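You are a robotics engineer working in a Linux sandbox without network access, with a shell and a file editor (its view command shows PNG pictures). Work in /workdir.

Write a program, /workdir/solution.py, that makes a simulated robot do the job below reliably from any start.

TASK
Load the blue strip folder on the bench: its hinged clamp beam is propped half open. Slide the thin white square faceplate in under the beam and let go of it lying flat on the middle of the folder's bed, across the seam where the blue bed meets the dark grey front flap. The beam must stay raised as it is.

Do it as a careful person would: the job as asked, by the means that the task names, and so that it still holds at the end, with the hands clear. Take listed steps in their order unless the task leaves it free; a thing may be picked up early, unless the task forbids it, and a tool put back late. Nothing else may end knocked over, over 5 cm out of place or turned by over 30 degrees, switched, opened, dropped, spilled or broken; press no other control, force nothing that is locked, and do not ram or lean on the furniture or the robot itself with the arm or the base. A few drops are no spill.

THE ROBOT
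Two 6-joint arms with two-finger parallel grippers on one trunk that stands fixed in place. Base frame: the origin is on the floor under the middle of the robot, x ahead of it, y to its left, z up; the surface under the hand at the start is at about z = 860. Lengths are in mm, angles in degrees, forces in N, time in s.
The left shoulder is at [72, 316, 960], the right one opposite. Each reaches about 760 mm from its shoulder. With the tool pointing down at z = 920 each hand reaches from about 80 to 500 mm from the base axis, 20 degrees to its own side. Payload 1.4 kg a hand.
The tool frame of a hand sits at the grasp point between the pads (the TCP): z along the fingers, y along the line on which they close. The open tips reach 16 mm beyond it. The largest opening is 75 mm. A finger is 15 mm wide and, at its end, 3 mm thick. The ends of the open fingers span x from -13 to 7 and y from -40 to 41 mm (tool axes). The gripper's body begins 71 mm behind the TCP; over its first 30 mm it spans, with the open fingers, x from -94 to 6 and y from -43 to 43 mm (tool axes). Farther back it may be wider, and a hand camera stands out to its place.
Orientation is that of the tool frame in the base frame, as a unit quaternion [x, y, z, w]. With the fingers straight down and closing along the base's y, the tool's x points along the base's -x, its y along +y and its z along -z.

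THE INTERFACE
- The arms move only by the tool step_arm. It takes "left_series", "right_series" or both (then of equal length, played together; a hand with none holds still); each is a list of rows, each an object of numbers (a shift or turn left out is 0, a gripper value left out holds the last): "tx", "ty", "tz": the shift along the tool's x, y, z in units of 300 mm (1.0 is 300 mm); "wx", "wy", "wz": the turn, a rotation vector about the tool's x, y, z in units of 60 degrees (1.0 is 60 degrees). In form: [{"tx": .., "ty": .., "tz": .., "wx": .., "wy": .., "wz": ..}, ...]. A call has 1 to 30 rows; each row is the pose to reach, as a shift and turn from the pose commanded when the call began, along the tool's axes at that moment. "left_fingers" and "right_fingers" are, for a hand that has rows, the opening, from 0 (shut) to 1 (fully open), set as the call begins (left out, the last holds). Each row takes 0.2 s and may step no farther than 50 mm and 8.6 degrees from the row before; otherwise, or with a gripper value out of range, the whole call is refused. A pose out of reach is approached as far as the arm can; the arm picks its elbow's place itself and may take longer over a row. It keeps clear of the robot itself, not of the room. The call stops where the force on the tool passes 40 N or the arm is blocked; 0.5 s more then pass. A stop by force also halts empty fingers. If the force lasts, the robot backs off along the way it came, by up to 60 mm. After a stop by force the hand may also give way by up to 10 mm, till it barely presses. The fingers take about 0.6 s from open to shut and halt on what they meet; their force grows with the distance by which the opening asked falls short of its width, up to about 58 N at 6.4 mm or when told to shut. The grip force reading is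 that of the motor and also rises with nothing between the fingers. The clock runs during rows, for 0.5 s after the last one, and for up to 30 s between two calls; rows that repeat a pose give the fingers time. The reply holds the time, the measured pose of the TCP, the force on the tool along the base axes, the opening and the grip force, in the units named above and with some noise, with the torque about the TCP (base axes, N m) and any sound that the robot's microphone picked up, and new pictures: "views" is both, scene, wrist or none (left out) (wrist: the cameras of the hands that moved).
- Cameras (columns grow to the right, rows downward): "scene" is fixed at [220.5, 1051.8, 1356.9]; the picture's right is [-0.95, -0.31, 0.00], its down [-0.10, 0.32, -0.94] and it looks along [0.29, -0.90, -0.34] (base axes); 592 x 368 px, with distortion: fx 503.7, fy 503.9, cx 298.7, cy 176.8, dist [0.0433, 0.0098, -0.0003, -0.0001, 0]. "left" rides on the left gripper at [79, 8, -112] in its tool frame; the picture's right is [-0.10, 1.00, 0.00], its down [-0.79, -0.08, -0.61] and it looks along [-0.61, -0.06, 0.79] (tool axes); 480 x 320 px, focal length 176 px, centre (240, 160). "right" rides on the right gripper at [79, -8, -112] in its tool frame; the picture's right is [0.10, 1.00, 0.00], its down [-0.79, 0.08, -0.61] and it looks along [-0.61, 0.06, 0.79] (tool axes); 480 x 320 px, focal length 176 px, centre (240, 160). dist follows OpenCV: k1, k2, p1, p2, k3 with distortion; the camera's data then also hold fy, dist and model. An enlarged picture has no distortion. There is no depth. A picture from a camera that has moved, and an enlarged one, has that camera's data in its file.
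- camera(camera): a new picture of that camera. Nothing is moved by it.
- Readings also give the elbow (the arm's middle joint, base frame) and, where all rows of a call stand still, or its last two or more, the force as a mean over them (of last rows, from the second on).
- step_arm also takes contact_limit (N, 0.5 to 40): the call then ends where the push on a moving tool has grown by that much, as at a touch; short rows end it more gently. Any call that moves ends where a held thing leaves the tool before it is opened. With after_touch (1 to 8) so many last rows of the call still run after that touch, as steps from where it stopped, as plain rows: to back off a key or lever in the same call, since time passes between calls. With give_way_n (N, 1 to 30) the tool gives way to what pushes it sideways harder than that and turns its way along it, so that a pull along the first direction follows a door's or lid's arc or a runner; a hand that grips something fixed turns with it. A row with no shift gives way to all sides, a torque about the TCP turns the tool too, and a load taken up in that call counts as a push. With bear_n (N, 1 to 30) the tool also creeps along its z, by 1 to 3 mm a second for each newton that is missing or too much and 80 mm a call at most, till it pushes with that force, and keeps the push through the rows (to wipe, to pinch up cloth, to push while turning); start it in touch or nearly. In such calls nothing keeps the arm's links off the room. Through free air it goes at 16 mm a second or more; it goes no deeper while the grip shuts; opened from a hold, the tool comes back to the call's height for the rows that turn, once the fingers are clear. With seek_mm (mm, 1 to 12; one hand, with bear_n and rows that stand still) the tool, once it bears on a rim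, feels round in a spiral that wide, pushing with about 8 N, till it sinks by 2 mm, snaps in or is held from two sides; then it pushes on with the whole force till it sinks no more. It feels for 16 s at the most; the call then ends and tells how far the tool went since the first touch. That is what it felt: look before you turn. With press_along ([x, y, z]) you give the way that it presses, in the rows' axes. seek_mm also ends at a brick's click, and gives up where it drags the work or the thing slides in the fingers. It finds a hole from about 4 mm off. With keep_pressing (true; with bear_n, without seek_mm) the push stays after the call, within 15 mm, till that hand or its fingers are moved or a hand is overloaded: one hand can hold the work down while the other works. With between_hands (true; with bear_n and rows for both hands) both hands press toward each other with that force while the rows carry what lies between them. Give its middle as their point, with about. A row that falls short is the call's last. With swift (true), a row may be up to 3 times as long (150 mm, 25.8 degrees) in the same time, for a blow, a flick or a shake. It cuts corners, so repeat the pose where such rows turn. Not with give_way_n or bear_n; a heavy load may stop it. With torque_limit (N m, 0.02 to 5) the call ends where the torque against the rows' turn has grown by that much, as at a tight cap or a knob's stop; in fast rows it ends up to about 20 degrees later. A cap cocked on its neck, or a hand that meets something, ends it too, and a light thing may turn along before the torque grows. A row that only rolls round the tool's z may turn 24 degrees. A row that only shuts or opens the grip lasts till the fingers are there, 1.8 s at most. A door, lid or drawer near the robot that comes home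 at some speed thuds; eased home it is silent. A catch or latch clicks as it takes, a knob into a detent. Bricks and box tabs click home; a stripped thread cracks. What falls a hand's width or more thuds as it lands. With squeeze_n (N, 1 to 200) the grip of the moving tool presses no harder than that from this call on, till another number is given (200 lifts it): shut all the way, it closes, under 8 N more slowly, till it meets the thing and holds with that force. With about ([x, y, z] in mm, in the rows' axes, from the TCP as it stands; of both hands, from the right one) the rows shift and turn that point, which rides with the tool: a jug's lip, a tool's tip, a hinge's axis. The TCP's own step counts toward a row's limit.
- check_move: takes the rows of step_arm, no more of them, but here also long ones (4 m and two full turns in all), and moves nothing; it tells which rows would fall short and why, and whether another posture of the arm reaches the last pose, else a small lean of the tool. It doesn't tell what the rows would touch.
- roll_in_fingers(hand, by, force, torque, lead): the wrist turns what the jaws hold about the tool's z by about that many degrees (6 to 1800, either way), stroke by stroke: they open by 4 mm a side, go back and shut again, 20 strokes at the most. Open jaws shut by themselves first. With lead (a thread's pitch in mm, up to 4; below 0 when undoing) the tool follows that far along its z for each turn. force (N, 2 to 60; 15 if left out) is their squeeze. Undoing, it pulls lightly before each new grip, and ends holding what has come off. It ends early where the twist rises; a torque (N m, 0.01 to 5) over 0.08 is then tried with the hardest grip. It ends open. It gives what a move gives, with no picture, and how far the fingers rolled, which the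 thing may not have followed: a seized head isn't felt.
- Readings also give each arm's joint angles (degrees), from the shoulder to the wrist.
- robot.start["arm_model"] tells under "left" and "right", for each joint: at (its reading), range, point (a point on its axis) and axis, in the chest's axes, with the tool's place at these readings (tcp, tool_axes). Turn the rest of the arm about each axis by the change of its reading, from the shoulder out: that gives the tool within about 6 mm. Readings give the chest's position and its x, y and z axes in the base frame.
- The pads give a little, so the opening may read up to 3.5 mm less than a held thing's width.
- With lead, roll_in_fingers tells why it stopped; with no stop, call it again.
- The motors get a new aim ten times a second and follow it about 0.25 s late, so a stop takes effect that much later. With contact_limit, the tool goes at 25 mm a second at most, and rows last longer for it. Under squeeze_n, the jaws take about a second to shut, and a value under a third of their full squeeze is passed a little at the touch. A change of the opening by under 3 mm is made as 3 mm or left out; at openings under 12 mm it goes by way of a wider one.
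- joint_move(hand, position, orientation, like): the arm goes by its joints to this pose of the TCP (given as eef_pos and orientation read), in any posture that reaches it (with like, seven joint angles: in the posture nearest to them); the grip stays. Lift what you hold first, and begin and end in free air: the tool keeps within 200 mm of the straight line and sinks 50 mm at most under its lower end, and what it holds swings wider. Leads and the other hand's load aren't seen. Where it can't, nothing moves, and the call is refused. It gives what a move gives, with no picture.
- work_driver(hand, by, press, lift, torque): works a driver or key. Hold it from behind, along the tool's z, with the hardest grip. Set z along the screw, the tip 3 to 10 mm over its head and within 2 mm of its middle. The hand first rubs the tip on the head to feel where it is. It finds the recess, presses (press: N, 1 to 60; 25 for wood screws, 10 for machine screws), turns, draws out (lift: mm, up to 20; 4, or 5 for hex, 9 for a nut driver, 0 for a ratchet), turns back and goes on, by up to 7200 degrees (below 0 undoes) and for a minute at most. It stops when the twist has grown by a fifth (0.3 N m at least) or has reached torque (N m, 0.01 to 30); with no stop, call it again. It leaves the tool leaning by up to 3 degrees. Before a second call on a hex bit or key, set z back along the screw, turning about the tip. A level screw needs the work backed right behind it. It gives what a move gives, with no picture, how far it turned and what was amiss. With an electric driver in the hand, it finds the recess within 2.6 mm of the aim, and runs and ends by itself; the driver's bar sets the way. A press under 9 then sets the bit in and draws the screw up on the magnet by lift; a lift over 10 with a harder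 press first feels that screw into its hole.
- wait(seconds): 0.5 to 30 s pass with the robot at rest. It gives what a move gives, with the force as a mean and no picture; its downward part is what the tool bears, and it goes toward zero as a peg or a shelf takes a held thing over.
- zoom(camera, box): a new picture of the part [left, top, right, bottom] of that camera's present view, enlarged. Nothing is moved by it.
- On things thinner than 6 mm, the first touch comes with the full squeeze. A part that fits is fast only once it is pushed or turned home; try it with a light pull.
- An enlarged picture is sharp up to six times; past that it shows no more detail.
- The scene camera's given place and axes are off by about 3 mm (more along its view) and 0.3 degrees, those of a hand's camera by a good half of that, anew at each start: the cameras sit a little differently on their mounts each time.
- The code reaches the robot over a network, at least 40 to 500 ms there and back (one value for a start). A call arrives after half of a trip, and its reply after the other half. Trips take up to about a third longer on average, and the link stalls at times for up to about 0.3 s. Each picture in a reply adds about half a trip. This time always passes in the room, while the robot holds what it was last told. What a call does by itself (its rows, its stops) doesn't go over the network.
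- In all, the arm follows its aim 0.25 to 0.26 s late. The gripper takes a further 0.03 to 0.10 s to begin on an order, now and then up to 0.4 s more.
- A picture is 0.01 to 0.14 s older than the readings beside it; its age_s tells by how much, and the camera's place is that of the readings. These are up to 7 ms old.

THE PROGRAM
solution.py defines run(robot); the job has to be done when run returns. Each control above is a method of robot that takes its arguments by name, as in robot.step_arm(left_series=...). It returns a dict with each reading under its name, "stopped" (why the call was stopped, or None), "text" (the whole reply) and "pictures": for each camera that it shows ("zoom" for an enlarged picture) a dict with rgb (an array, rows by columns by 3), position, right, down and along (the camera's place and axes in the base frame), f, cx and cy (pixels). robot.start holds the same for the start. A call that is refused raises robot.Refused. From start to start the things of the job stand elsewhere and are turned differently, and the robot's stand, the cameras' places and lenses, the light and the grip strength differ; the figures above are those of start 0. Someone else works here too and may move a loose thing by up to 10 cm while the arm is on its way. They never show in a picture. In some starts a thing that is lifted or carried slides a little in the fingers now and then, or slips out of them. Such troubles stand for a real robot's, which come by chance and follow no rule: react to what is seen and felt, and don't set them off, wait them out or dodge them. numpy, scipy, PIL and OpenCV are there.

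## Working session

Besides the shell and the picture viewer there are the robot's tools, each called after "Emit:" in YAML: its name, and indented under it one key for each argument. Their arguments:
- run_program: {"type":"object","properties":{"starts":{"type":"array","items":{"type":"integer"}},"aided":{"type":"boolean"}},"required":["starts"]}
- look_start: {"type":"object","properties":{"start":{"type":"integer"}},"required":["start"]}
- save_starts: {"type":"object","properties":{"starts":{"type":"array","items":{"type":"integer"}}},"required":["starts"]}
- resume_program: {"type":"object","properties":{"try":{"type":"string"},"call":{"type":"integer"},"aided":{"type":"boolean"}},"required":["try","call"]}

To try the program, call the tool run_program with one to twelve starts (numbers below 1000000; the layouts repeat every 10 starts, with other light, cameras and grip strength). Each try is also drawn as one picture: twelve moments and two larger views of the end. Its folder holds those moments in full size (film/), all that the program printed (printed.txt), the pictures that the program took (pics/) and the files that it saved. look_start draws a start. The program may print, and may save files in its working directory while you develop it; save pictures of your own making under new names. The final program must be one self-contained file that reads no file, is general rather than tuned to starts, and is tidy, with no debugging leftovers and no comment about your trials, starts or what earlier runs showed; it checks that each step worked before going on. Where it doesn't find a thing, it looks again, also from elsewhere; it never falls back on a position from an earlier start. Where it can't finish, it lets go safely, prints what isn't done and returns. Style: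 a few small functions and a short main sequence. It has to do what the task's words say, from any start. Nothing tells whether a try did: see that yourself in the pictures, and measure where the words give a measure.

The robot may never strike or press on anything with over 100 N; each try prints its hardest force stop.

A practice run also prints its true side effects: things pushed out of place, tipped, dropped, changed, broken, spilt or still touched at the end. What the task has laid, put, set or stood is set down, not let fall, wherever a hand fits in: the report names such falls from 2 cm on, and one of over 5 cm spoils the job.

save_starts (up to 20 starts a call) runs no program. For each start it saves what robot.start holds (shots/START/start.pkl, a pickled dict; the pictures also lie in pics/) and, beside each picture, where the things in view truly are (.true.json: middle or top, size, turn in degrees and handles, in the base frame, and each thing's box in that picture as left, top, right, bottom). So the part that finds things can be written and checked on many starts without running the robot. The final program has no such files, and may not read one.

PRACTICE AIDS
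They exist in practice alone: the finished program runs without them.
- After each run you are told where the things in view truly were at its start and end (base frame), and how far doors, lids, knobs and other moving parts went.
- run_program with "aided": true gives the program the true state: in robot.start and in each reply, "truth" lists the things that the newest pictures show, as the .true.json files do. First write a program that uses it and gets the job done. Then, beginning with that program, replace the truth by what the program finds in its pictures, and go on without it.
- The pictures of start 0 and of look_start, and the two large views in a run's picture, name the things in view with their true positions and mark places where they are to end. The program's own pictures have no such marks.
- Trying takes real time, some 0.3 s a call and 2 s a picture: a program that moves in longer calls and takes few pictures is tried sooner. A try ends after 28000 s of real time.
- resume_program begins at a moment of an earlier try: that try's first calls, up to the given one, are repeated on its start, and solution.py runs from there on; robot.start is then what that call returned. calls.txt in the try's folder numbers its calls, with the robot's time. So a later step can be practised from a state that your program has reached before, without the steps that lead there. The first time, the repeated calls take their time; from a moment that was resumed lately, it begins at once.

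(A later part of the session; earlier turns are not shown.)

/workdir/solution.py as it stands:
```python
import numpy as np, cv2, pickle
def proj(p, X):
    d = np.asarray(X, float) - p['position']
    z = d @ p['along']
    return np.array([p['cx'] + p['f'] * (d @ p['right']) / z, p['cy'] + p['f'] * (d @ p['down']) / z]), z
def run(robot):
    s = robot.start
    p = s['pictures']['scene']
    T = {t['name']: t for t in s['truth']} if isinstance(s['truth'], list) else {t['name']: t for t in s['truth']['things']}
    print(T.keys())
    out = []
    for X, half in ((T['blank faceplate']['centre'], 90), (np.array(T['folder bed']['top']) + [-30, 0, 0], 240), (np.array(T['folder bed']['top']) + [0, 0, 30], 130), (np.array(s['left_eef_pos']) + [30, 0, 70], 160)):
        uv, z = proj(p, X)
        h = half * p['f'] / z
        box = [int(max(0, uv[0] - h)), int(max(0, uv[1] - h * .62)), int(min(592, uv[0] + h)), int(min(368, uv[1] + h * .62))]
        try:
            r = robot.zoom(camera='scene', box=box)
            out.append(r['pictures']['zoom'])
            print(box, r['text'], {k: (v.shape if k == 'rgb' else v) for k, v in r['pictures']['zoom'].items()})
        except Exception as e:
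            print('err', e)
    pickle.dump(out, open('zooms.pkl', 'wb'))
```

Emit:
run_program:
  starts: [0,2,4,17]
  aided: true

```text
start 0: the program ran to its end; ended at 1 s after 4 calls; force stops 0; side effects: none; picture: runs/002_start0/film.png
truly, at the start (base frame, mm): blank faceplate middle [570.0, 370.0, 899.0], turned 90.0 degrees; folder bed top [620.0, 80.0, 980.0], turned 90.0 degrees; aluminium spacer middle [360.0, -280.0, 866.0], turned -90.0 degrees; aluminium spacer middle [420.0, -280.0, 866.0], turned -90.0 degrees; aluminium spacer middle [480.0, -280.0, 866.0], turned -90.0 degrees; steel strap middle [430.0, 440.0, 860.0], turned -90.0 degrees; steel strap free end middle [369.0, 380.0, 860.0], turned to 0.0 degrees (shut 0.0, open 110.0); steel strap middle [430.0, 380.0, 860.0], turned -90.0 degrees; steel strap free end middle [369.0, 320.0, 860.0], turned to 0.0 degrees (shut 0.0, open 110.0); profile connector middle [370.0, 880.0, 871.0], turned -90.0 degrees; pillar drill chuck guard middle [467.0, -519.0, 1059.0], turned to 0.0 degrees (shut 0.0, open 110.0); steel strap middle [430.0, 320.0, 860.0], turned -90.0 degrees; pillar drill chuck middle [520.0, -520.0, 1051.0], turned to 0.0 degrees (shut 0.0, open 360.0); pillar drill quill middle [520.0, -520.0, 1119.0], slid to -0.0 (shut 0.0, open 65.0); rough packer middle [570.0, 370.0, 877.0], turned 180.0 degrees; safety goggles middle [380.0, -720.0, 897.0], turned -100.0 degrees
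truly, at the end (base frame, mm): blank faceplate middle [570.0, 370.0, 899.0], turned 90.0 degrees; folder bed top [620.0, 80.0, 980.0], turned 90.0 degrees; aluminium spacer middle [360.0, -280.0, 866.0], turned -90.0 degrees; aluminium spacer middle [420.0, -280.0, 866.0], turned -90.0 degrees; aluminium spacer middle [480.0, -280.0, 866.0], turned -90.0 degrees; steel strap middle [430.0, 440.0, 860.0], turned -90.0 degrees; steel strap free end middle [369.0, 380.0, 860.0], turned to 0.0 degrees (shut 0.0, open 110.0); steel strap middle [430.0, 380.0, 860.0], turned -90.0 degrees; steel strap free end middle [369.0, 320.0, 860.0], turned to 0.0 degrees (shut 0.0, open 110.0); profile connector middle [370.0, 880.0, 871.0], turned -90.0 degrees; pillar drill chuck guard middle [467.0, -519.0, 1059.0], turned to 0.0 degrees (shut 0.0, open 110.0); steel strap middle [430.0, 320.0, 860.0], turned -90.0 degrees; pillar drill chuck middle [520.0, -520.0, 1051.0], turned to 0.0 degrees (shut 0.0, open 360.0); pillar drill quill middle [520.0, -520.0, 1119.0], slid to -0.0 (shut 0.0, open 65.0); rough packer middle [570.0, 370.0, 877.0], turned 180.0 degrees; safety goggles middle [380.0, -720.0, 897.0], turned -100.0 degrees
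truly, parts that move: steel strap free end turns from 0 (shut) to 110 (open) degrees: 0 at the start, 0 to 0 on the way, 0 at the end; steel strap free end turns from 0 (shut) to 110 (open) degrees: 0 at the start, 0 to 0 on the way, 0 at the end; pillar drill chuck guard turns from 0 (shut) to 110 (open) degrees: 0 at the start, 0 to 0 on the way, 0 at the end; pillar drill chuck turns from 0 (shut) to 360 (open) degrees: 0 at the start, 0 to 0 on the way, 0 at the end; pillar drill quill slides from 0 (shut) to 65 (open) mm: -0 at the start, -0 to -0 on the way, -0 at the end
dict_keys(['blank faceplate', 'folder bed', 'aluminium spacer', 'steel strap', 'steel strap free end', 'profile connector', 'pillar drill chuck guard', 'pillar drill chuck', 'pillar drill quill', 'rough packer', 'safety goggles'])
[175, 246, 280, 311] 5.66 times; it has an f, cx and cy of its own {'position': array([ 220.5, 1051.8, 1356.9]), 'right': array([-0.9509, -0.3094,  0.    ]), 'down': array([-0.1043,  0.3205, -0.9415]), 'along': array([ 0.2913, -0.8953, -0.337 ]), 'f': 2850.2, 'cx': 697.4, 'cy': -387.1, 'age_s': 0.09, 'rgb': (373, 592, 3)}
[166, 111, 385, 246] 2.71 times; it has an f, cx and cy of its own {'position': array([ 220.5, 1051.8, 1356.9]), 'right': array([-0.9509, -0.3094,  0.    ]), 'down': array([-0.1043,  0.3205, -0.9415]), 'along': array([ 0.2913, -0.8953, -0.337 ]), 'f': 1364.6, 'cx': 358.3, 'cy': 181.9, 'age_s': 0.107, 'rgb': (373, 592, 3)}
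[203, 127, 321, 201] 5.02 times; it has an f, cx and cy of its own {'position': array([ 220.5, 1051.8, 1356.9]), 'right': array([-0.9509, -0.3094,  0.    ]), 'down': array([-0.1043,  0.3205, -0.9415]), 'along': array([ 0.2913, -0.8953, -0.337 ]), 'f': 2530.2, 'cx': 480.0, 'cy': 250.7, 'age_s': 0.114, 'rgb': (373, 592, 3)}
[240, 301, 536, 368] 2.02 times; it has an f, cx and cy of its own {'position': array([ 220.5, 1051.8, 1356.9]), 'right': array([-0.9509, -0.3094,  0.    ]), 'down': array([-0.1043,  0.3205, -0.9415]), 'along': array([ 0.2913, -0.8953, -0.337 ]), 'f': 1018.1, 'cx': 118.1, 'cy': -12.2, 'age_s': 0.064, 'rgb': (373, 592, 3)}

start 2: the program ran to its end; ended at 1 s after 4 calls; force stops 0; side effects: none; picture: runs/002_start2/film.png
truly, at the start (base frame, mm): blank faceplate middle [620.0, 320.0, 899.0], turned 90.0 degrees; folder bed top [670.0, 30.0, 980.0], turned 90.0 degrees; steel strap free end middle [419.0, 330.0, 860.0], turned to 0.0 degrees (shut 0.0, open 110.0); steel strap free end middle [419.0, 270.0, 860.0], turned to 0.0 degrees (shut 0.0, open 110.0); steel strap middle [480.0, 330.0, 860.0], turned -90.0 degrees; steel strap middle [480.0, 270.0, 860.0], turned -90.0 degrees; steel strap free end middle [419.0, 390.0, 860.0], turned to 0.0 degrees (shut 0.0, open 110.0); aluminium spacer middle [410.0, -330.0, 866.0], turned -90.0 degrees; steel strap middle [480.0, 390.0, 860.0], turned -90.0 degrees; aluminium spacer middle [470.0, -330.0, 866.0], turned -90.0 degrees; rough packer middle [620.0, 320.0, 877.0], turned 180.0 degrees; strip folder apron middle [602.0, 30.0, 973.0], turned to -0.0 degrees (shut 0.0, open 100.0); pillar drill chuck guard middle [517.0, -569.0, 1059.0], turned to 0.0 degrees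 (shut 0.0, open 110.0); pillar drill chuck middle [570.0, -570.0, 1051.0], turned to 0.0 degrees (shut 0.0, open 360.0); pillar drill quill middle [570.0, -570.0, 1119.0], slid to -0.0 (shut 0.0, open 65.0)
truly, at the end (base frame, mm): blank faceplate middle [620.0, 320.0, 899.0], turned 90.0 degrees; folder bed top [670.0, 30.0, 980.0], turned 90.0 degrees; steel strap free end middle [419.0, 330.0, 860.0], turned to 0.0 degrees (shut 0.0, open 110.0); steel strap free end middle [419.0, 270.0, 860.0], turned to 0.0 degrees (shut 0.0, open 110.0); steel strap middle [480.0, 330.0, 860.0], turned -90.0 degrees; steel strap middle [480.0, 270.0, 860.0], turned -90.0 degrees; steel strap free end middle [419.0, 390.0, 860.0], turned to 0.0 degrees (shut 0.0, open 110.0); aluminium spacer middle [410.0, -330.0, 866.0], turned -90.0 degrees; steel strap middle [480.0, 390.0, 860.0], turned -90.0 degrees; aluminium spacer middle [470.0, -330.0, 866.0], turned -90.0 degrees; rough packer middle [620.0, 320.0, 877.0], turned 180.0 degrees; strip folder apron middle [602.0, 30.0, 973.0], turned to -0.0 degrees (shut 0.0, open 100.0); pillar drill chuck guard middle [517.0, -569.0, 1059.0], turned to 0.0 degrees (shut 0.0, open 110.0); pillar drill chuck middle [570.0, -570.0, 1051.0], turned to 0.0 degrees (shut 0.0, open 360.0); pillar drill quill middle [570.0, -570.0, 1119.0], slid to -0.0 (shut 0.0, open 65.0)
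truly, parts that move: steel strap free end turns from 0 (shut) to 110 (open) degrees: 0 at the start, 0 to 0 on the way, 0 at the end; steel strap free end turns from 0 (shut) to 110 (open) degrees: 0 at the start, 0 to 0 on the way, 0 at the end; steel strap free end turns from 0 (shut) to 110 (open) degrees: 0 at the start, 0 to 0 on the way, 0 at the end; strip folder apron turns from 0 (shut) to 100 (open) degrees: -0 at the start, -0 to -0 on the way, -0 at the end; pillar drill chuck guard turns from 0 (shut) to 110 (open) degrees: 0 at the start, 0 to 0 on the way, 0 at the end; pillar drill chuck turns from 0 (shut) to 360 (open) degrees: 0 at the start, 0 to 0 on the way, 0 at the end; pillar drill quill slides from 0 (shut) to 65 (open) mm: -0 at the start, -0 to -0 on the way, -0 at the end
dict_keys(['blank faceplate', 'folder bed', 'steel strap free end', 'steel strap', 'aluminium spacer', 'rough packer', 'strip folder apron', 'pillar drill chuck guard', 'pillar drill chuck', 'pillar drill quill'])
[148, 256, 281, 339] 4.47 times; it has an f, cx and cy of its own {'position': array([ 339.2,  872.9, 1242.8]), 'right': array([-0.9594, -0.2821,  0.    ]), 'down': array([-0.0772,  0.2626, -0.9618]), 'along': array([ 0.2714, -0.9227, -0.2737]), 'f': 2252.3, 'cx': 670.6, 'cy': -350.6, 'age_s': 0.081, 'rgb': (373, 592, 3)}
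[141, 100, 401, 261] 2.28 times; it has an f, cx and cy of its own {'position': array([ 339.2,  872.9, 1242.8]), 'right': array([-0.9594, -0.2821,  0.    ]), 'down': array([-0.0772,  0.2626, -0.9618]), 'along': array([ 0.2714, -0.9227, -0.2737]), 'f': 1150.8, 'cx': 358.5, 'cy': 178.1, 'age_s': 0.078, 'rgb': (373, 592, 3)}
[185, 120, 325, 207] 4.24 times; it has an f, cx and cy of its own {'position': array([ 339.2,  872.9, 1242.8]), 'right': array([-0.9594, -0.2821,  0.    ]), 'down': array([-0.0772,  0.2626, -0.9618]), 'along': array([ 0.2714, -0.9227, -0.2737]), 'f': 2134.3, 'cx': 480.5, 'cy': 242.7, 'age_s': 0.074, 'rgb': (373, 592, 3)}
[231, 192, 487, 351] 2.32 times; it has an f, cx and cy of its own {'position': array([ 339.2,  872.9, 1242.8]), 'right': array([-0.9594, -0.2821,  0.    ]), 'down': array([-0.0772,  0.2626, -0.9618]), 'along': array([ 0.2714, -0.9227, -0.2737]), 'f': 1170.4, 'cx': 157.1, 'cy': -32.3, 'age_s': 0.07, 'rgb': (373, 592, 3)}

start 4: the program ran to its end; ended at 2 s after 4 calls; force stops 0; side effects: none; picture: runs/002_start4/film.png
truly, at the start (base frame, mm): blank faceplate middle [620.0, 320.0, 899.0], turned 90.0 degrees; folder bed top [670.0, 30.0, 980.0], turned 90.0 degrees; steel strap free end middle [419.0, 330.0, 860.0], turned to 0.0 degrees (shut 0.0, open 110.0); steel strap free end middle [419.0, 270.0, 860.0], turned to 0.0 degrees (shut 0.0, open 110.0); steel strap middle [480.0, 330.0, 860.0], turned -90.0 degrees; steel strap middle [480.0, 270.0, 860.0], turned -90.0 degrees; steel strap free end middle [419.0, 390.0, 860.0], turned to 0.0 degrees (shut 0.0, open 110.0); aluminium spacer middle [410.0, -330.0, 866.0], turned -90.0 degrees; steel strap middle [480.0, 390.0, 860.0], turned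 -90.0 degrees; aluminium spacer middle [470.0, -330.0, 866.0], turned -90.0 degrees; rough packer middle [620.0, 320.0, 877.0], turned 180.0 degrees; aluminium spacer middle [530.0, -330.0, 866.0], turned -90.0 degrees; strip folder apron middle [602.0, 30.0, 973.0], turned to -0.0 degrees (shut 0.0, open 100.0); pillar drill chuck guard middle [517.0, -569.0, 1059.0], turned to 0.0 degrees (shut 0.0, open 110.0); pillar drill chuck middle [570.0, -570.0, 1051.0], turned to 0.0 degrees (shut 0.0, open 360.0)
truly, at the end (base frame, mm): blank faceplate middle [620.0, 320.0, 899.0], turned 90.0 degrees; folder bed top [670.0, 30.0, 980.0], turned 90.0 degrees; steel strap free end middle [419.0, 330.0, 860.0], turned to 0.0 degrees (shut 0.0, open 110.0); steel strap free end middle [419.0, 270.0, 860.0], turned to 0.0 degrees (shut 0.0, open 110.0); steel strap middle [480.0, 330.0, 860.0], turned -90.0 degrees; steel strap middle [480.0, 270.0, 860.0], turned -90.0 degrees; steel strap free end middle [419.0, 390.0, 860.0], turned to 0.0 degrees (shut 0.0, open 110.0); aluminium spacer middle [410.0, -330.0, 866.0], turned -90.0 degrees; steel strap middle [480.0, 390.0, 860.0], turned -90.0 degrees; aluminium spacer middle [470.0, -330.0, 866.0], turned -90.0 degrees; rough packer middle [620.0, 320.0, 877.0], turned 180.0 degrees; aluminium spacer middle [530.0, -330.0, 866.0], turned -90.0 degrees; strip folder apron middle [602.0, 30.0, 973.0], turned to -0.0 degrees (shut 0.0, open 100.0); pillar drill chuck guard middle [517.0, -569.0, 1059.0], turned to 0.0 degrees (shut 0.0, open 110.0); pillar drill chuck middle [570.0, -570.0, 1051.0], turned to 0.0 degrees (shut 0.0, open 360.0)
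truly, parts that move: steel strap free end turns from 0 (shut) to 110 (open) degrees: 0 at the start, 0 to 0 on the way, 0 at the end; steel strap free end turns from 0 (shut) to 110 (open) degrees: 0 at the start, 0 to 0 on the way, 0 at the end; steel strap free end turns from 0 (shut) to 110 (open) degrees: 0 at the start, 0 to 0 on the way, 0 at the end; strip folder apron turns from 0 (shut) to 100 (open) degrees: -0 at the start, -0 to -0 on the way, -0 at the end; pillar drill chuck guard turns from 0 (shut) to 110 (open) degrees: 0 at the start, 0 to 0 on the way, 0 at the end; pillar drill chuck turns from 0 (shut) to 360 (open) degrees: 0 at the start, 0 to 0 on the way, 0 at the end
dict_keys(['blank faceplate', 'folder bed', 'steel strap free end', 'steel strap', 'aluminium spacer', 'rough packer', 'strip folder apron', 'pillar drill chuck guard', 'pillar drill chuck'])
[259, 112, 318, 149] 10.03 times; it has an f, cx and cy of its own {'position': array([ 124.8, -683.2, 1396. ]), 'right': array([ 0.8849, -0.4658,  0.    ]), 'down': array([-0.236 , -0.4483, -0.8622]), 'along': array([ 0.4016,  0.7629, -0.5066]), 'f': 4021.6, 'cx': 398.1, 'cy': 650.3, 'age_s': 0.124, 'rgb': (373, 592, 3)}
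[250, 80, 450, 204] 2.98 times; it has an f, cx and cy of its own {'position': array([ 124.8, -683.2, 1396. ]), 'right': array([ 0.8849, -0.4658,  0.    ]), 'down': array([-0.236 , -0.4483, -0.8622]), 'along': array([ 0.4016,  0.7629, -0.5066]), 'f': 1192.7, 'cx': 144.7, 'cy': 289.5, 'age_s': 0.128, 'rgb': (373, 592, 3)}
[307, 94, 415, 162] 5.50 times; it has an f, cx and cy of its own {'position': array([ 124.8, -683.2, 1396. ]), 'right': array([ 0.8849, -0.4658,  0.    ]), 'down': array([-0.236 , -0.4483, -0.8622]), 'along': array([ 0.4016,  0.7629, -0.5066]), 'f': 2203.8, 'cx': -45.5, 'cy': 454.0, 'age_s': 0.119, 'rgb': (373, 592, 3)}
[170, 91, 287, 164] 5.08 times; it has an f, cx and cy of its own {'position': array([ 124.8, -683.2, 1396. ]), 'right': array([ 0.8849, -0.4658,  0.    ]), 'down': array([-0.236 , -0.4483, -0.8622]), 'along': array([ 0.4016,  0.7629, -0.5066]), 'f': 2037.7, 'cx': 651.3, 'cy': 436.3, 'age_s': 0.112, 'rgb': (373, 592, 3)}

start 17: the program ran to its end; ended at 0 s after 4 calls; force stops 0; side effects: none; picture: runs/002_start17/film.png
truly, at the start (base frame, mm): blank faceplate middle [570.0, 370.0, 899.0], turned 90.0 degrees; folder bed top [620.0, 80.0, 980.0], turned 90.0 degrees; aluminium spacer middle [360.0, -280.0, 866.0], turned -90.0 degrees; aluminium spacer middle [420.0, -280.0, 866.0], turned -90.0 degrees; aluminium spacer middle [480.0, -280.0, 866.0], turned -90.0 degrees; steel strap free end middle [369.0, 440.0, 860.0], turned to 0.0 degrees (shut 0.0, open 110.0); steel strap middle [430.0, 440.0, 860.0], turned -90.0 degrees; steel strap free end middle [369.0, 380.0, 860.0], turned to 0.0 degrees (shut 0.0, open 110.0); profile connector middle [370.0, 858.0, 871.0], turned -90.0 degrees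; steel strap middle [430.0, 380.0, 860.0], turned -90.0 degrees; pillar drill chuck guard middle [467.0, -519.0, 1059.0], turned to 0.0 degrees (shut 0.0, open 110.0); steel strap free end middle [369.0, 320.0, 860.0], turned to 0.0 degrees (shut 0.0, open 110.0); pillar drill chuck middle [520.0, -520.0, 1051.0], turned to 0.0 degrees (shut 0.0, open 360.0); steel strap middle [430.0, 320.0, 860.0], turned -90.0 degrees; rough packer middle [570.0, 370.0, 877.0], turned 180.0 degrees; pillar drill switch middle [457.0, -520.0, 1220.0], turned to -0.0 degrees (shut 0.0, open 90.0)
truly, at the end (base frame, mm): blank faceplate middle [570.0, 370.0, 899.0], turned 90.0 degrees; folder bed top [620.0, 80.0, 980.0], turned 90.0 degrees; aluminium spacer middle [360.0, -280.0, 866.0], turned -90.0 degrees; aluminium spacer middle [420.0, -280.0, 866.0], turned -90.0 degrees; aluminium spacer middle [480.0, -280.0, 866.0], turned -90.0 degrees; steel strap free end middle [369.0, 440.0, 860.0], turned to 0.0 degrees (shut 0.0, open 110.0); steel strap middle [430.0, 440.0, 860.0], turned -90.0 degrees; steel strap free end middle [369.0, 380.0, 860.0], turned to 0.0 degrees (shut 0.0, open 110.0); profile connector middle [370.0, 858.0, 871.0], turned -90.0 degrees; steel strap middle [430.0, 380.0, 860.0], turned -90.0 degrees; pillar drill chuck guard middle [467.0, -519.0, 1059.0], turned to 0.0 degrees (shut 0.0, open 110.0); steel strap free end middle [369.0, 320.0, 860.0], turned to 0.0 degrees (shut 0.0, open 110.0); pillar drill chuck middle [520.0, -520.0, 1051.0], turned to 0.0 degrees (shut 0.0, open 360.0); steel strap middle [430.0, 320.0, 860.0], turned -90.0 degrees; rough packer middle [570.0, 370.0, 877.0], turned 180.0 degrees; pillar drill switch middle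 [457.0, -520.0, 1220.0], turned to -0.0 degrees (shut 0.0, open 90.0)
truly, parts that move: steel strap free end turns from 0 (shut) to 110 (open) degrees: 0 at the start, 0 to 0 on the way, 0 at the end; steel strap free end turns from 0 (shut) to 110 (open) degrees: 0 at the start, 0 to 0 on the way, 0 at the end; pillar drill chuck guard turns from 0 (shut) to 110 (open) degrees: 0 at the start, 0 to 0 on the way, 0 at the end; steel strap free end turns from 0 (shut) to 110 (open) degrees: 0 at the start, 0 to 0 on the way, 0 at the end; pillar drill chuck turns from 0 (shut) to 360 (open) degrees: 0 at the start, 0 to 0 on the way, 0 at the end; pillar drill switch turns from 0 (shut) to 90 (open) degrees: -0 at the start, -0 to -0 on the way, -0 at the end
dict_keys(['blank faceplate', 'folder bed', 'aluminium spacer', 'steel strap free end', 'steel strap', 'profile connector', 'pillar drill chuck guard', 'pillar drill chuck', 'rough packer', 'pillar drill switch'])
[154, 173, 238, 225] 7.09 times; it has an f, cx and cy of its own {'position': array([-431.7,  526.4, 1284.4]), 'right': array([-0.3647, -0.9311,  0.    ]), 'down': array([-0.2971,  0.1163, -0.9477]), 'along': array([ 0.8825, -0.3456, -0.3191]), 'f': 3503.7, 'cx': 1021.9, 'cy': 29.2, 'age_s': 0.046, 'rgb': (373, 592, 3)}
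[214, 84, 419, 211] 2.89 times; it has an f, cx and cy of its own {'position': array([-431.7,  526.4, 1284.4]), 'right': array([-0.3647, -0.9311,  0.    ]), 'down': array([-0.2971,  0.1163, -0.9477]), 'along': array([ 0.8825, -0.3456, -0.3191]), 'f': 1430.2, 'cx': 244.7, 'cy': 271.0, 'age_s': 0.046, 'rgb': (373, 592, 3)}
[257, 98, 367, 166] 5.38 times; it has an f, cx and cy of its own {'position': array([-431.7,  526.4, 1284.4]), 'right': array([-0.3647, -0.9311,  0.    ]), 'down': array([-0.2971,  0.1163, -0.9477]), 'along': array([ 0.8825, -0.3456, -0.3191]), 'f': 2660.5, 'cx': 224.2, 'cy': 427.2, 'age_s': 0.026, 'rgb': (373, 592, 3)}
[0, 189, 176, 331] 2.65 times; it has an f, cx and cy of its own {'position': array([-431.7,  526.4, 1284.4]), 'right': array([-0.3647, -0.9311,  0.    ]), 'down': array([-0.2971,  0.1163, -0.9477]), 'along': array([ 0.8825, -0.3456, -0.3191]), 'f': 1307.8, 'cx': 800.3, 'cy': -32.0, 'age_s': 0.049, 'rgb': (373, 592, 3)}
```

```bash
cd /workdir; ls runs/002_start0 runs/002_start0/*; python3 -c "
import pickle,cv2,numpy as np
rows=[]
for s in [0,2,4,17]:
    z=pickle.load(open(f'runs/002_start{s}/zooms.pkl','rb'))
    rows.append(np.hstack([p['rgb'] for p in z[:3]]))
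cv2.imwrite('pics/z.png',np.vstack(rows)[:,:,::-1])
z=pickle.load(open(f'runs/002_start2/zooms.pkl','rb'))
cv2.imwrite('pics/z2.png',cv2.resize(z[3]['rgb'][:,:,::-1],None,fx=2,fy=2))
"
```

```text
runs/002_start0/calls.txt
runs/002_start0/film.png
runs/002_start0/printed.txt
runs/002_start0/solution.py
runs/002_start0/zooms.pkl

runs/002_start0:
calls.txt
film
film.png
pics
printed.txt
solution.py
zooms.pkl

runs/002_start0/film:
00_0s.png
01_0s.png
02_0s.png
03_0s.png
04_0s.png
05_0s.png
06_1s.png
07_1s.png
08_1s.png
09_1s.png
10_1s.png
11_1s.png

runs/002_start0/pics:
000_left.json
000_left.png
000_right.json
000_right.png
000_scene.json
000_scene.png
001_zoom.json
001_zoom.png
002_zoom.json
002_zoom.png
003_zoom.json
003_zoom.png
004_zoom.json
004_zoom.png
```

View /workdir/pics/z.png

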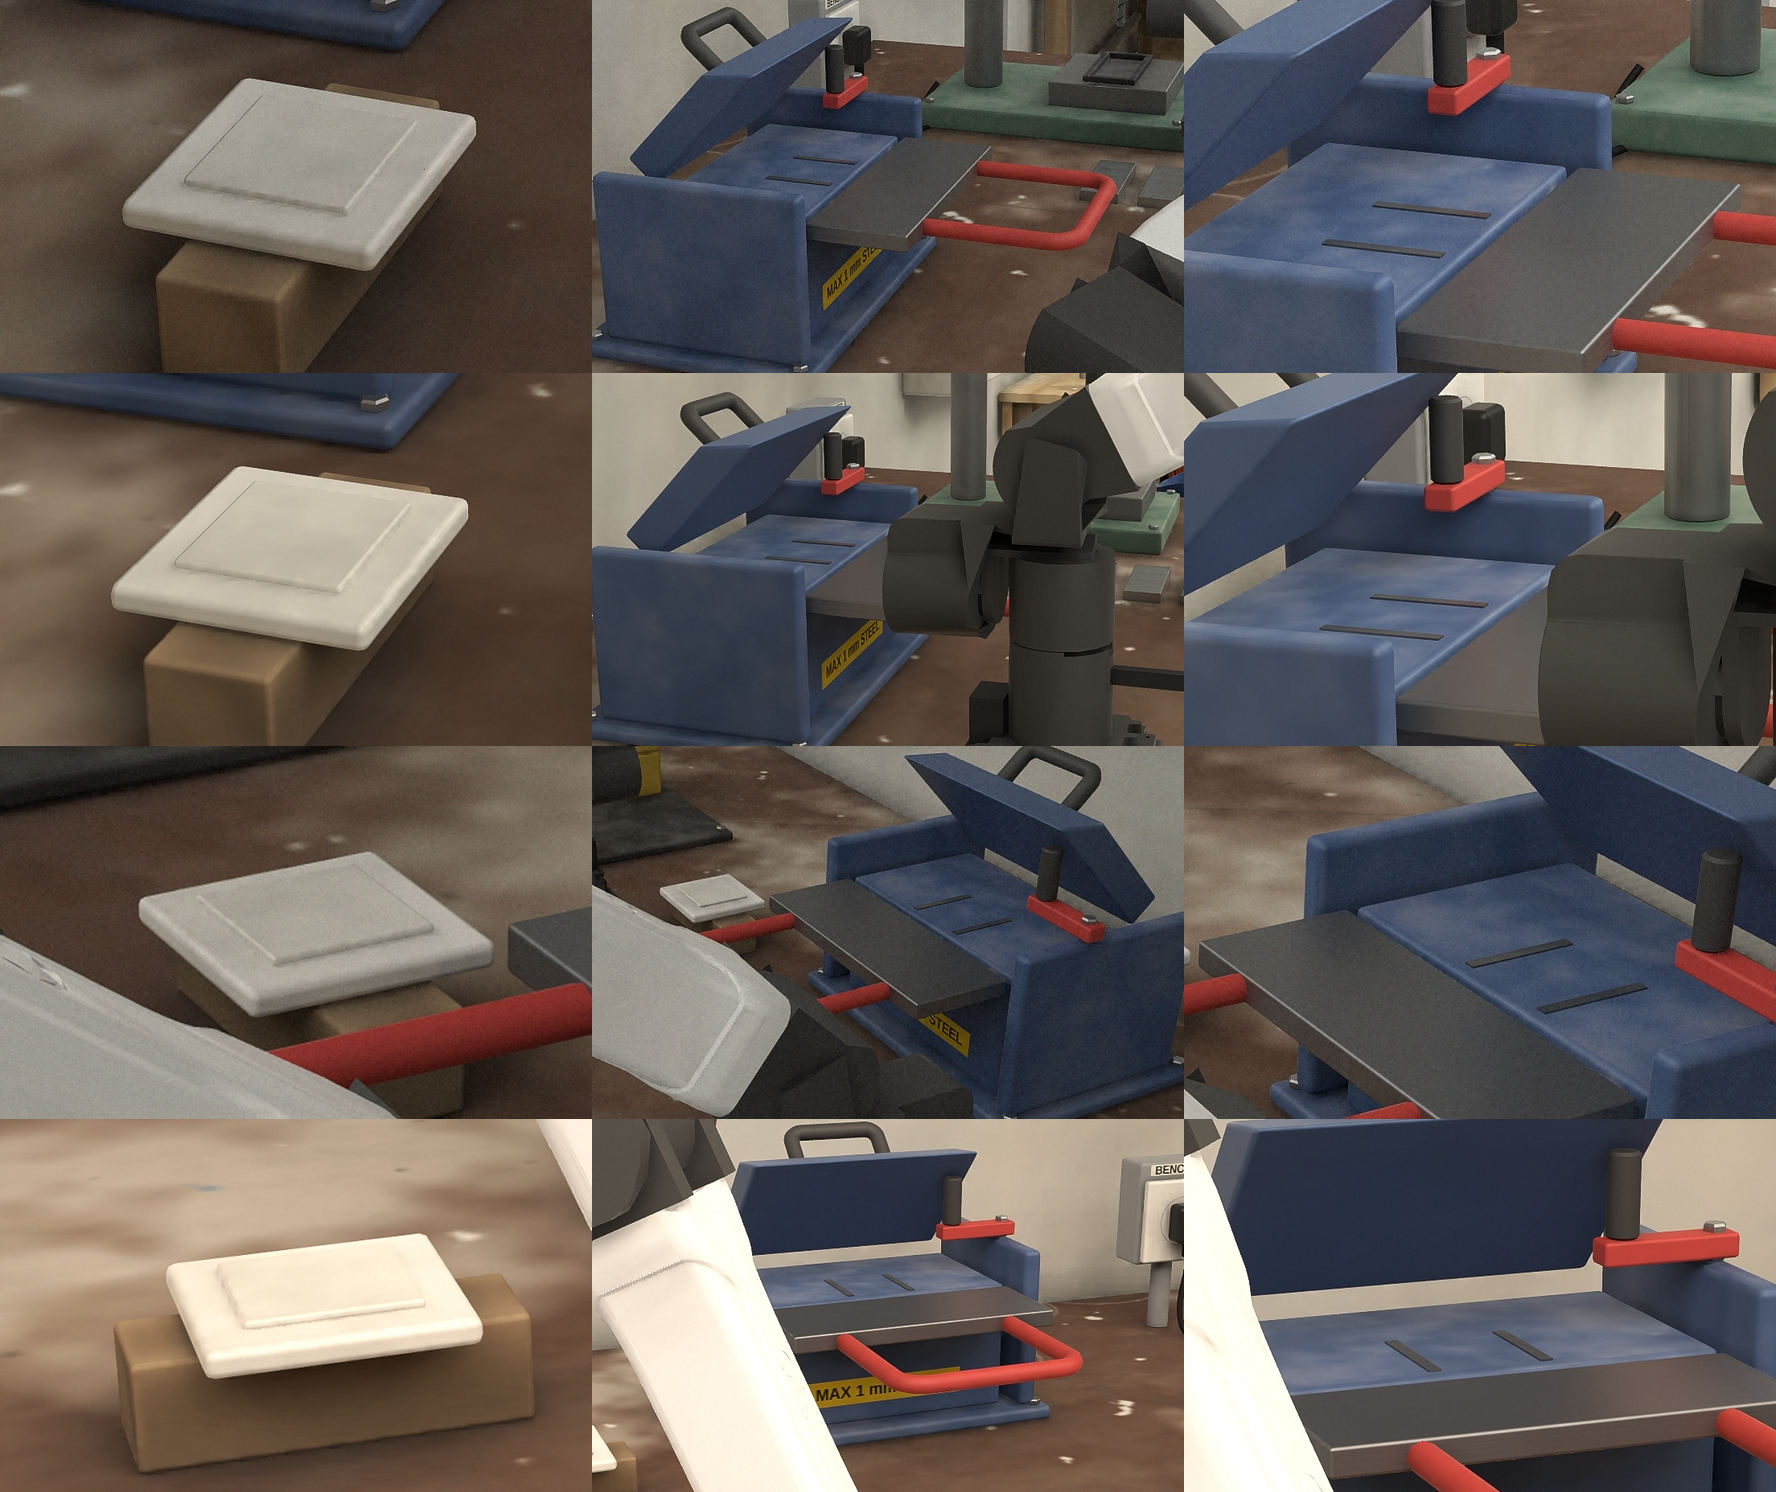

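View /workdir/pics/z2.png

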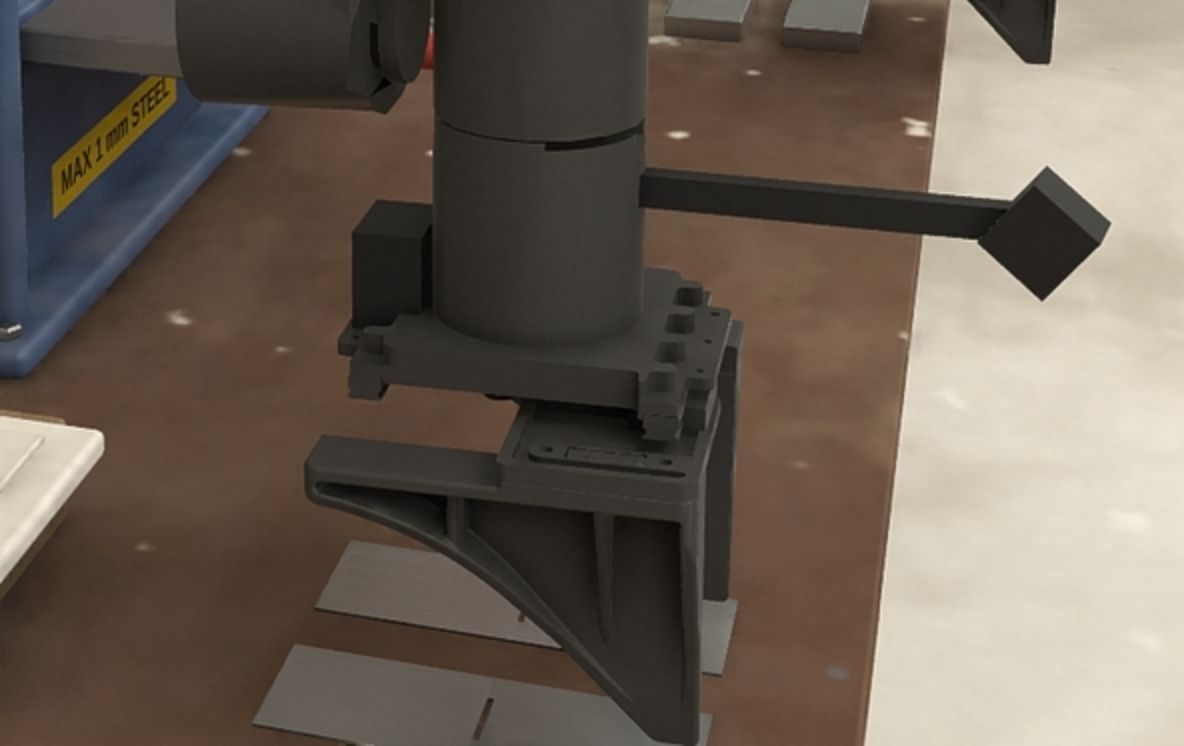

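```bash
cd /workdir; cat > meas.py <<'EOF'
import pickle,numpy as np
def ray(p,u,v):
    d=p['along']+p['right']*(u-p['cx'])/p['f']+p['down']*(v-p['cy'])/p['f']
    return p['position'],d/np.linalg.norm(d)
def onz(p,u,v,z):
    o,d=ray(p,u,v); return o+d*(z-o[2])/d[2]
def tri(rs):
    A=np.zeros((3,3));b=np.zeros(3)
    for o,d in rs:
        M=np.eye(3)-np.outer(d,d);A+=M;b+=M@o
    X=np.linalg.solve(A,b)
    return X,[round(float(np.linalg.norm(np.cross(X-o,d))),1) for o,d in rs]
if __name__=='__main__':
    np.set_printoptions(precision=1,suppress=True)
    Z={s:pickle.load(open(f'runs/002_start{s}/zooms.pkl','rb')) for s in [0,2,4,17]}
    G={0:np.array([620,80,980]),17:np.array([620,80,980]),2:np.array([670,30,980]),4:np.array([670,30,980])}
    row={0:0,2:373,4:746,17:1119}
    def R(s,u,v):
        c=int(u//592); o,d=ray(Z[s][c],u-592*c,v-row[s]); return o-G[s],d
    def P(s,u,v,z=0):
        o,d=R(s,u,v); return o+d*(z-o[2])/d[2]
    for n,a in dict(apFL=(0,1583,353),apFR=(0,1739,185),apBR=(0,1577,169),bedFR=(0,1566,168),bedBR=(0,1327,143),m1a=(0,1374,203),m1b=(0,1490,215),m2a=(0,1323,242),m2b=(0,1443,255),
        apFL4=(4,1200,941),apBL4=(4,1349,911),bedFL4=(4,1359,909),bedBL4=(4,1571,863),m1=(4,1468,964),m1b4=(4,1571,943),m2=(4,1540,1010),m2b4=(4,1644,987),apFR4=(4,926,1003),
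        apFL17=(17,1331,1450),apFR17=(17,1052,1311)).items():
        print(n,P(*a))
    print('beam tip R',tri([R(0,852,18),R(2,850,406),R(17,976,1152)]))
    print('beam tip L',tri([R(4,905,754),R(0,758,63)]))
    print('handle', P(0,1110,181,-8),P(0,1080,241,-8),P(0,925,227,-8),P(0,980,168,-8))
    print('cheek', tri([R(0,1605,96),R(2,1597,497),R(17,1037,1250)]))
    print('prop', tri([R(0,1440,88),R(2,1440,485),R(17,1605,1238),R(4,1683,945)]))
EOF
python3 meas.py
```

```text
apFL [-80.4  95.1   0. ]
apFR [ -79.  -128.9    0. ]
apBR [   2.9 -128.4    0. ]
bedFR [   8.6 -128.3    0. ]
bedBR [ 136.7 -129.7    0. ]
m1a [ 75.4 -50.4   0. ]
m1b [ 17.5 -51.1   0. ]
m2a [74.6  6.6  0. ]
m2b [17.   5.9  0. ]
apFL4 [-79.1 110.6  -0. ]
apBL4 [  1.4 108.4   0. ]
bedFL4 [  7.  108.2   0. ]
bedBL4 [133.4 108.3   0. ]
m1 [16.3 31.2  0. ]
m1b4 [72.4 28.3  0. ]
m2 [ 16.  -23.5   0. ]
m2b4 [ 71.4 -25.8   0. ]
apFR4 [ -72.9 -109.4    0. ]
apFL17 [-85.8 101.4   0. ]
apFR17 [ -88.6 -115.3    0. ]
beam tip R (array([  42.7, -110.3,  108.4]), [2.6, 1.6, 1.1])
beam tip L (array([ 36.2,  86.3, 117.2]), [3.4, 3.4])
handle [-193.4  -94.3   -8. ] [-199.4   43.8   -8. ] [-80.1  52.8  -8. ] [-80.1 -92.5  -8. ]
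cheek (array([  -4.8, -146.9,   29.8]), [2.6, 1.7, 0.8])
prop (array([ 48.5, -77.8,  46.8]), [5.0, 2.7, 4.4, 4.5])
```

```bash
cd /workdir; cat > kin.py <<'EOF'
import numpy as np, pickle
from scipy.spatial.transform import Rotation as Rot
from scipy.optimize import least_squares
class Arm:
    def __init__(s, start, hand):
        m=start['arm_model'][hand]; s.m=m
        s.at=np.array(m['at']); s.rng=np.array(m['range']); s.pt=np.array(m['point']); s.ax=np.array(m['axis'])
        s.c=np.array(start['chest position'])
    def fk(s,q,all=False):
        R=np.eye(3);t=np.zeros(3);pts=[]
        for i in range(7):
            pts.append(R@s.pt[i]+t+s.c)
            if i==2: continue
            Ri=Rot.from_rotvec(s.ax[i]/np.linalg.norm(s.ax[i])*np.radians(q[i]-s.at[i])).as_matrix()
            t=t+R@(s.pt[i]-Ri@s.pt[i]);R=R@Ri
        p=R@np.array(s.m['tcp'])+t+s.c; Rt=R@np.array(s.m['tool_axes']).T
        return (p,Rt,pts) if all else (p,Rt)
    def ik(s,p,R,q0=None):
        idx=[0,1,3,4,5,6]
        def f(x):
            q=np.zeros(7);q[idx]=x
            pp,RR=s.fk(q)
            return np.r_[pp-p,200*Rot.from_matrix(RR@R.T).as_rotvec()]
        best=None
        for g in ([q0] if q0 is not None else [])+[[0,20,0,100,0,90,80],[0,20,0,100,0,90,-80]]:
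            r=least_squares(f,np.array(g,float)[idx],bounds=(s.rng[idx,0],s.rng[idx,1]))
            if best is None or r.cost<best.cost-1e-3: best=r
        q=np.zeros(7);q[idx]=best.x
        return q,np.linalg.norm(best.fun)
def side(az,pitch,up):
    a,p=np.radians([az,pitch])
    z=np.array([np.cos(a)*np.cos(p),np.sin(a)*np.cos(p),-np.sin(p)])
    x=up*np.array([-np.sin(a),np.cos(a),0])
    return np.c_[x,np.cross(z,x),z]
if __name__=='__main__':
    np.set_printoptions(precision=0,suppress=True)
    st=pickle.load(open('shots/2/start.pkl','rb'))
    A=Arm(st,'left')
    print(A.fk(A.at)[1].round(2), Rot.from_quat(st['left_orientation']).as_matrix().round(2))
    for up in (1,-1):
        for n,p in dict(pickA=(529,370,900),pickB=(579,320,900),preA=(470,370,960),near=(429,370,900),near2=(470,270,900),placeA=(575,80,1005),placeB=(625,30,1005),backA=(480,80,1080)).items():
            for pitch in (12,25,45):
                q,e=A.ik(np.array(p,float),side(0,pitch,up))
                print(up,n,pitch,q,round(e,1))
EOF
python3 kin.py
```

```text
[[-1.  0.  0.]
 [ 0.  1.  0.]
 [-0.  0. -1.]] [[-1.  0.  0.]
 [ 0.  1.  0.]
 [-0.  0. -1.]]
1 pickA 12 [ -5.  30.   0. 145. -73.  85. -91.] 0.0
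1 pickA 25 [ -5.  20.   0. 139. -44.  86. -92.] 0.0
1 pickA 45 [ -4.  16.   0. 123.  -3.  87. -93.] 0.0
1 pickB 12 [  4.  35.   0. 132. -65.  94. -89.] 0.0
1 pickB 25 [  4.  27.   0. 127. -39.  93. -88.] 0.0
1 pickB 45 [  3.  25.   0. 109.   1.  92. -88.] 0.0
1 preA 12 [ -6.   5.   0. 157. -59.  84. -91.] 0.0
1 preA 25 [ -6.  -4.   0. 148. -28.  85. -92.] 0.0
1 preA 45 [ -5.  -3.   0. 128.  10.  86. -94.] 0.0
1 near 12 [ -7.  23.   0. 168. -88.  83. -92.] 1.3
1 near 25 [ -7.   3.   0. 163. -50.  84. -93.] 0.0
1 near 45 [ -6.  -4.   0. 145.  -6.  86. -94.] 0.0
1 near2 12 [ 17.  26.   0. 156. -80. 106. -86.] 0.0
1 near2 25 [ 16.  12.   0. 151. -47. 104. -83.] 0.0
1 near2 45 [ 14.   6.   0. 135.  -5. 100. -80.] 0.0
1 placeA 12 [ 37.  30.   0. 105. -30. 126. -81.] 0.0
1 placeA 25 [ 36.  29.   0.  94.  -2. 122. -73.] 0.0
1 placeA 45 [ 34.  37.   0.  65.  38. 113. -65.] 0.0
1 placeB 12 [ 38.  44.   0.  81. -20. 127. -81.] 0.0
1 placeB 25 [ 37.  45.   0.  67.   9. 123. -72.] 0.0
1 placeB 45 [ 35.  65.   0.  14.  60. 114. -65.] 7.1
1 backA 12 [ 46.   9.   0. 115. -16. 134. -78.] 0.0
1 backA 25 [ 44.  10.   0. 101.  13. 129. -67.] 0.0
1 backA 45 [ 41.  20.   0.  73.  50. 118. -58.] 0.0
-1 pickA 12 [-20.  32.   0. 140. -69.  70.  86.] 0.0
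-1 pickA 25 [-20.  22.   0. 135. -40.  72.  81.] 0.0
-1 pickA 45 [-18.  19.   0. 118.  -0.  77.  77.] 0.0
-1 pickB 12 [-10.  36.   0. 131. -64.  80.  88.] 0.0
-1 pickB 25 [-10.  28.   0. 125. -38.  81.  86.] 0.0
-1 pickB 45 [ -9.  26.   0. 108.   1.  84.  84.] 0.0
-1 preA 12 [-25.   9.   0. 151. -57.  66.  85.] 0.0
-1 preA 25 [-24.   0.   0. 143. -26.  69.  79.] 0.0
-1 preA 45 [-21.   2.   0. 123.  12.  75.  75.] 0.0
-1 near 12 [-29.  24.   0. 161. -82.  62.  83.] 0.0
-1 near 25 [-28.   7.   0. 156. -45.  65.  78.] 0.0
-1 near 45 [-24.   1.   0. 140.  -3.  73.  72.] 0.0
-1 near2 12 [ -3.  25.   0. 159. -82.  87.  89.] 0.0
-1 near2 25 [ -3.  10.   0. 154. -49.  87.  89.] 0.0
-1 near2 45 [ -3.   4.   0. 137.  -6.  88.  88.] 0.0
-1 placeA 12 [ 27.  22.   0. 118. -36. 116.  96.] 0.0
-1 placeA 25 [ 26.  19.   0. 108. -10. 113. 102.] 0.0
-1 placeA 45 [ 24.  25.   0.  83.  29. 107. 107.] 0.0
-1 placeB 12 [ 29.  34.   0.  98. -29. 119.  97.] 0.0
-1 placeB 25 [ 29.  33.   0.  87.  -2. 116. 103.] 0.0
-1 placeB 45 [ 27.  43.   0.  55.  40. 109. 110.] 0.0
-1 backA 12 [ 34.  -3.   0. 128. -20. 124.  98.] 0.0
-1 backA 25 [ 33.  -3.   0. 115.   7. 120. 105.] 0.0
-1 backA 45 [ 30.   7.   0.  90.  43. 111. 112.] 0.0
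```

```bash
cd /workdir; cat > devlib.py <<'EOF'
import numpy as np, cv2, pickle, time
from scipy.spatial.transform import Rotation as Rot
np.set_printoptions(precision=1, suppress=True, linewidth=150)
LOG = []
def side(az, pitch, roll):
    a, p = np.radians([az, pitch])
    z = np.array([np.cos(a)*np.cos(p), np.sin(a)*np.cos(p), -np.sin(p)])
    y = np.array([-np.sin(a), np.cos(a), 0])
    return np.c_[np.cross(y, z), y, z] @ Rot.from_euler('z', roll, degrees=True).as_matrix()
class Hand:
    def __init__(s, robot, name):
        s.robot, s.n = robot, name
        s.take(robot.start)
        s.pc, s.Rc = s.p.copy(), s.R.copy()
    def take(s, r):
        s.r = r
        s.p = np.array(r[s.n+'_eef_pos']); s.R = Rot.from_quat(r[s.n+'_orientation']).as_matrix()
        s.w = r[s.n+'_grip_width']; s.f = np.array(r[s.n+'_force']); s.q = np.array(r[s.n+'_joint angles'])
    def show(s, tag=''):
        print(tag, 't', s.r['clock'], 'p', s.p, 'cmd-p', s.pc-s.p, 'rot', np.degrees(Rot.from_matrix(s.Rc@s.R.T).as_rotvec()), 'w', s.w, 'gf', s.r[s.n+'_finger_force'], 'f', s.f, 'q', s.q, s.r['stopped'])
    def cmd(s, p, R, mm=30, deg=6, hold=0, fingers=None, **kw):
        d = s.Rc.T @ (np.array(p, float) - s.pc); w = np.degrees(Rot.from_matrix(s.Rc.T @ R).as_rotvec())
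        n = int(min(30-hold, max(1, np.ceil(max(np.linalg.norm(d)/mm, np.linalg.norm(w)/deg)))))
        rows = [dict(zip(('tx','ty','tz','wx','wy','wz'), map(float, np.r_[d/300, w/60]*min(1,(i+1)/n)))) for i in range(n+hold)]
        if fingers is not None: kw[s.n+'_fingers'] = fingers/75
        r = s.robot.step_arm(**{s.n+'_series': rows}, **kw)
        s.pc, s.Rc = np.array(p, float), R
        s.take(r)
        if r['stopped']: print('STOP', r['text'])
        return r
    def go(s, p, R, tries=2, **kw):
        s.cmd(p + (s.pc - s.p), R @ s.R.T @ s.Rc, **kw); s.show('go')
        for i in range(tries):
            s.cmd(p + (s.pc - s.p), R @ s.R.T @ s.Rc); s.show('  fix')
    def snap(s, tag, box=None, cam=None):
        cam = cam or s.n
        r = s.robot.zoom(camera=cam, box=box) if box else s.robot.camera(camera=cam)
        pic = r['pictures']['zoom' if box else cam]
        LOG.append(dict(tag=tag, pic=pic, p=s.p, R=s.R, q=s.q, w=s.w, truth=r.get('truth')))
        pickle.dump(LOG, open('log.pkl', 'wb'))
        return pic
def proj(p, X):
    d = np.asarray(X, float) - p['position']
    z = d @ p['along']
    return np.array([p['cx'] + p['f'] * (d @ p['right']) / z, p['cy'] + p['f'] * (d @ p['down']) / z]), z
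def boxat(p, X, half):
    uv, z = proj(p, X); h = half * p['f'] / z
    H, W = p['rgb'].shape[:2]
    return [int(max(0, uv[0] - h)), int(max(0, uv[1] - h * H/W)), int(min(W, uv[0] + h)), int(min(H, uv[1] + h * H/W))]
def truth(r):
    t = r['truth']
    t = t if isinstance(t, list) else t['things']
    return {o['name']: o for o in t}
EOF
cat > e1.py <<'EOF'
def run(robot):
    T = truth(robot.start)
    P = np.array(T['blank faceplate']['centre']); G = np.array(T['folder bed']['top'])
    h = Hand(robot, 'left'); h.show('start')
    h.cmd(h.pc + [0,0,170], h.Rc, fingers=0); h.show('up')
    h.go(np.array([380,260,1130.]), side(0,55,0), tries=1)
    h.snap('look')
    for roll in (90, -90):
        h.go(np.array([420,260,1100.]), side(0,40,roll), tries=0, fingers=40)
        h.snap(f'lookroll{roll}')
        h.go(P + [-110,0,80], side(0,25,roll))
        p = h.snap(f'pre{roll}'); h.snap(f'prez{roll}', boxat(p, P, 110))
        h.go(P + [-75,0,20], side(0,15,roll))
        p = h.snap(f'near{roll}'); h.snap(f'nearz{roll}', boxat(p, P, 110))
        h.snap('scene', boxat(robot.start['pictures']['scene'], P+[-80,0,20], 170), 'scene')
        h.go(P + [-120,0,200], side(0,25,roll), tries=0)
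        h.go(G + [-200,0,130], side(0,30,roll))
        p = h.snap(f'fold{roll}')
        h.go(G + [-110,0,70], side(0,25,roll))
        p = h.snap(f'foldnear{roll}')
        h.snap('scene', boxat(robot.start['pictures']['scene'], G+[-80,0,40], 200), 'scene')
        h.go(G + [-200,0,130], side(0,30,roll), tries=0)
        h.go(np.array([420,260,1130.]), side(0,40,0), tries=0)
EOF
cat devlib.py e1.py > solution.py
```

```text
(no output)
```

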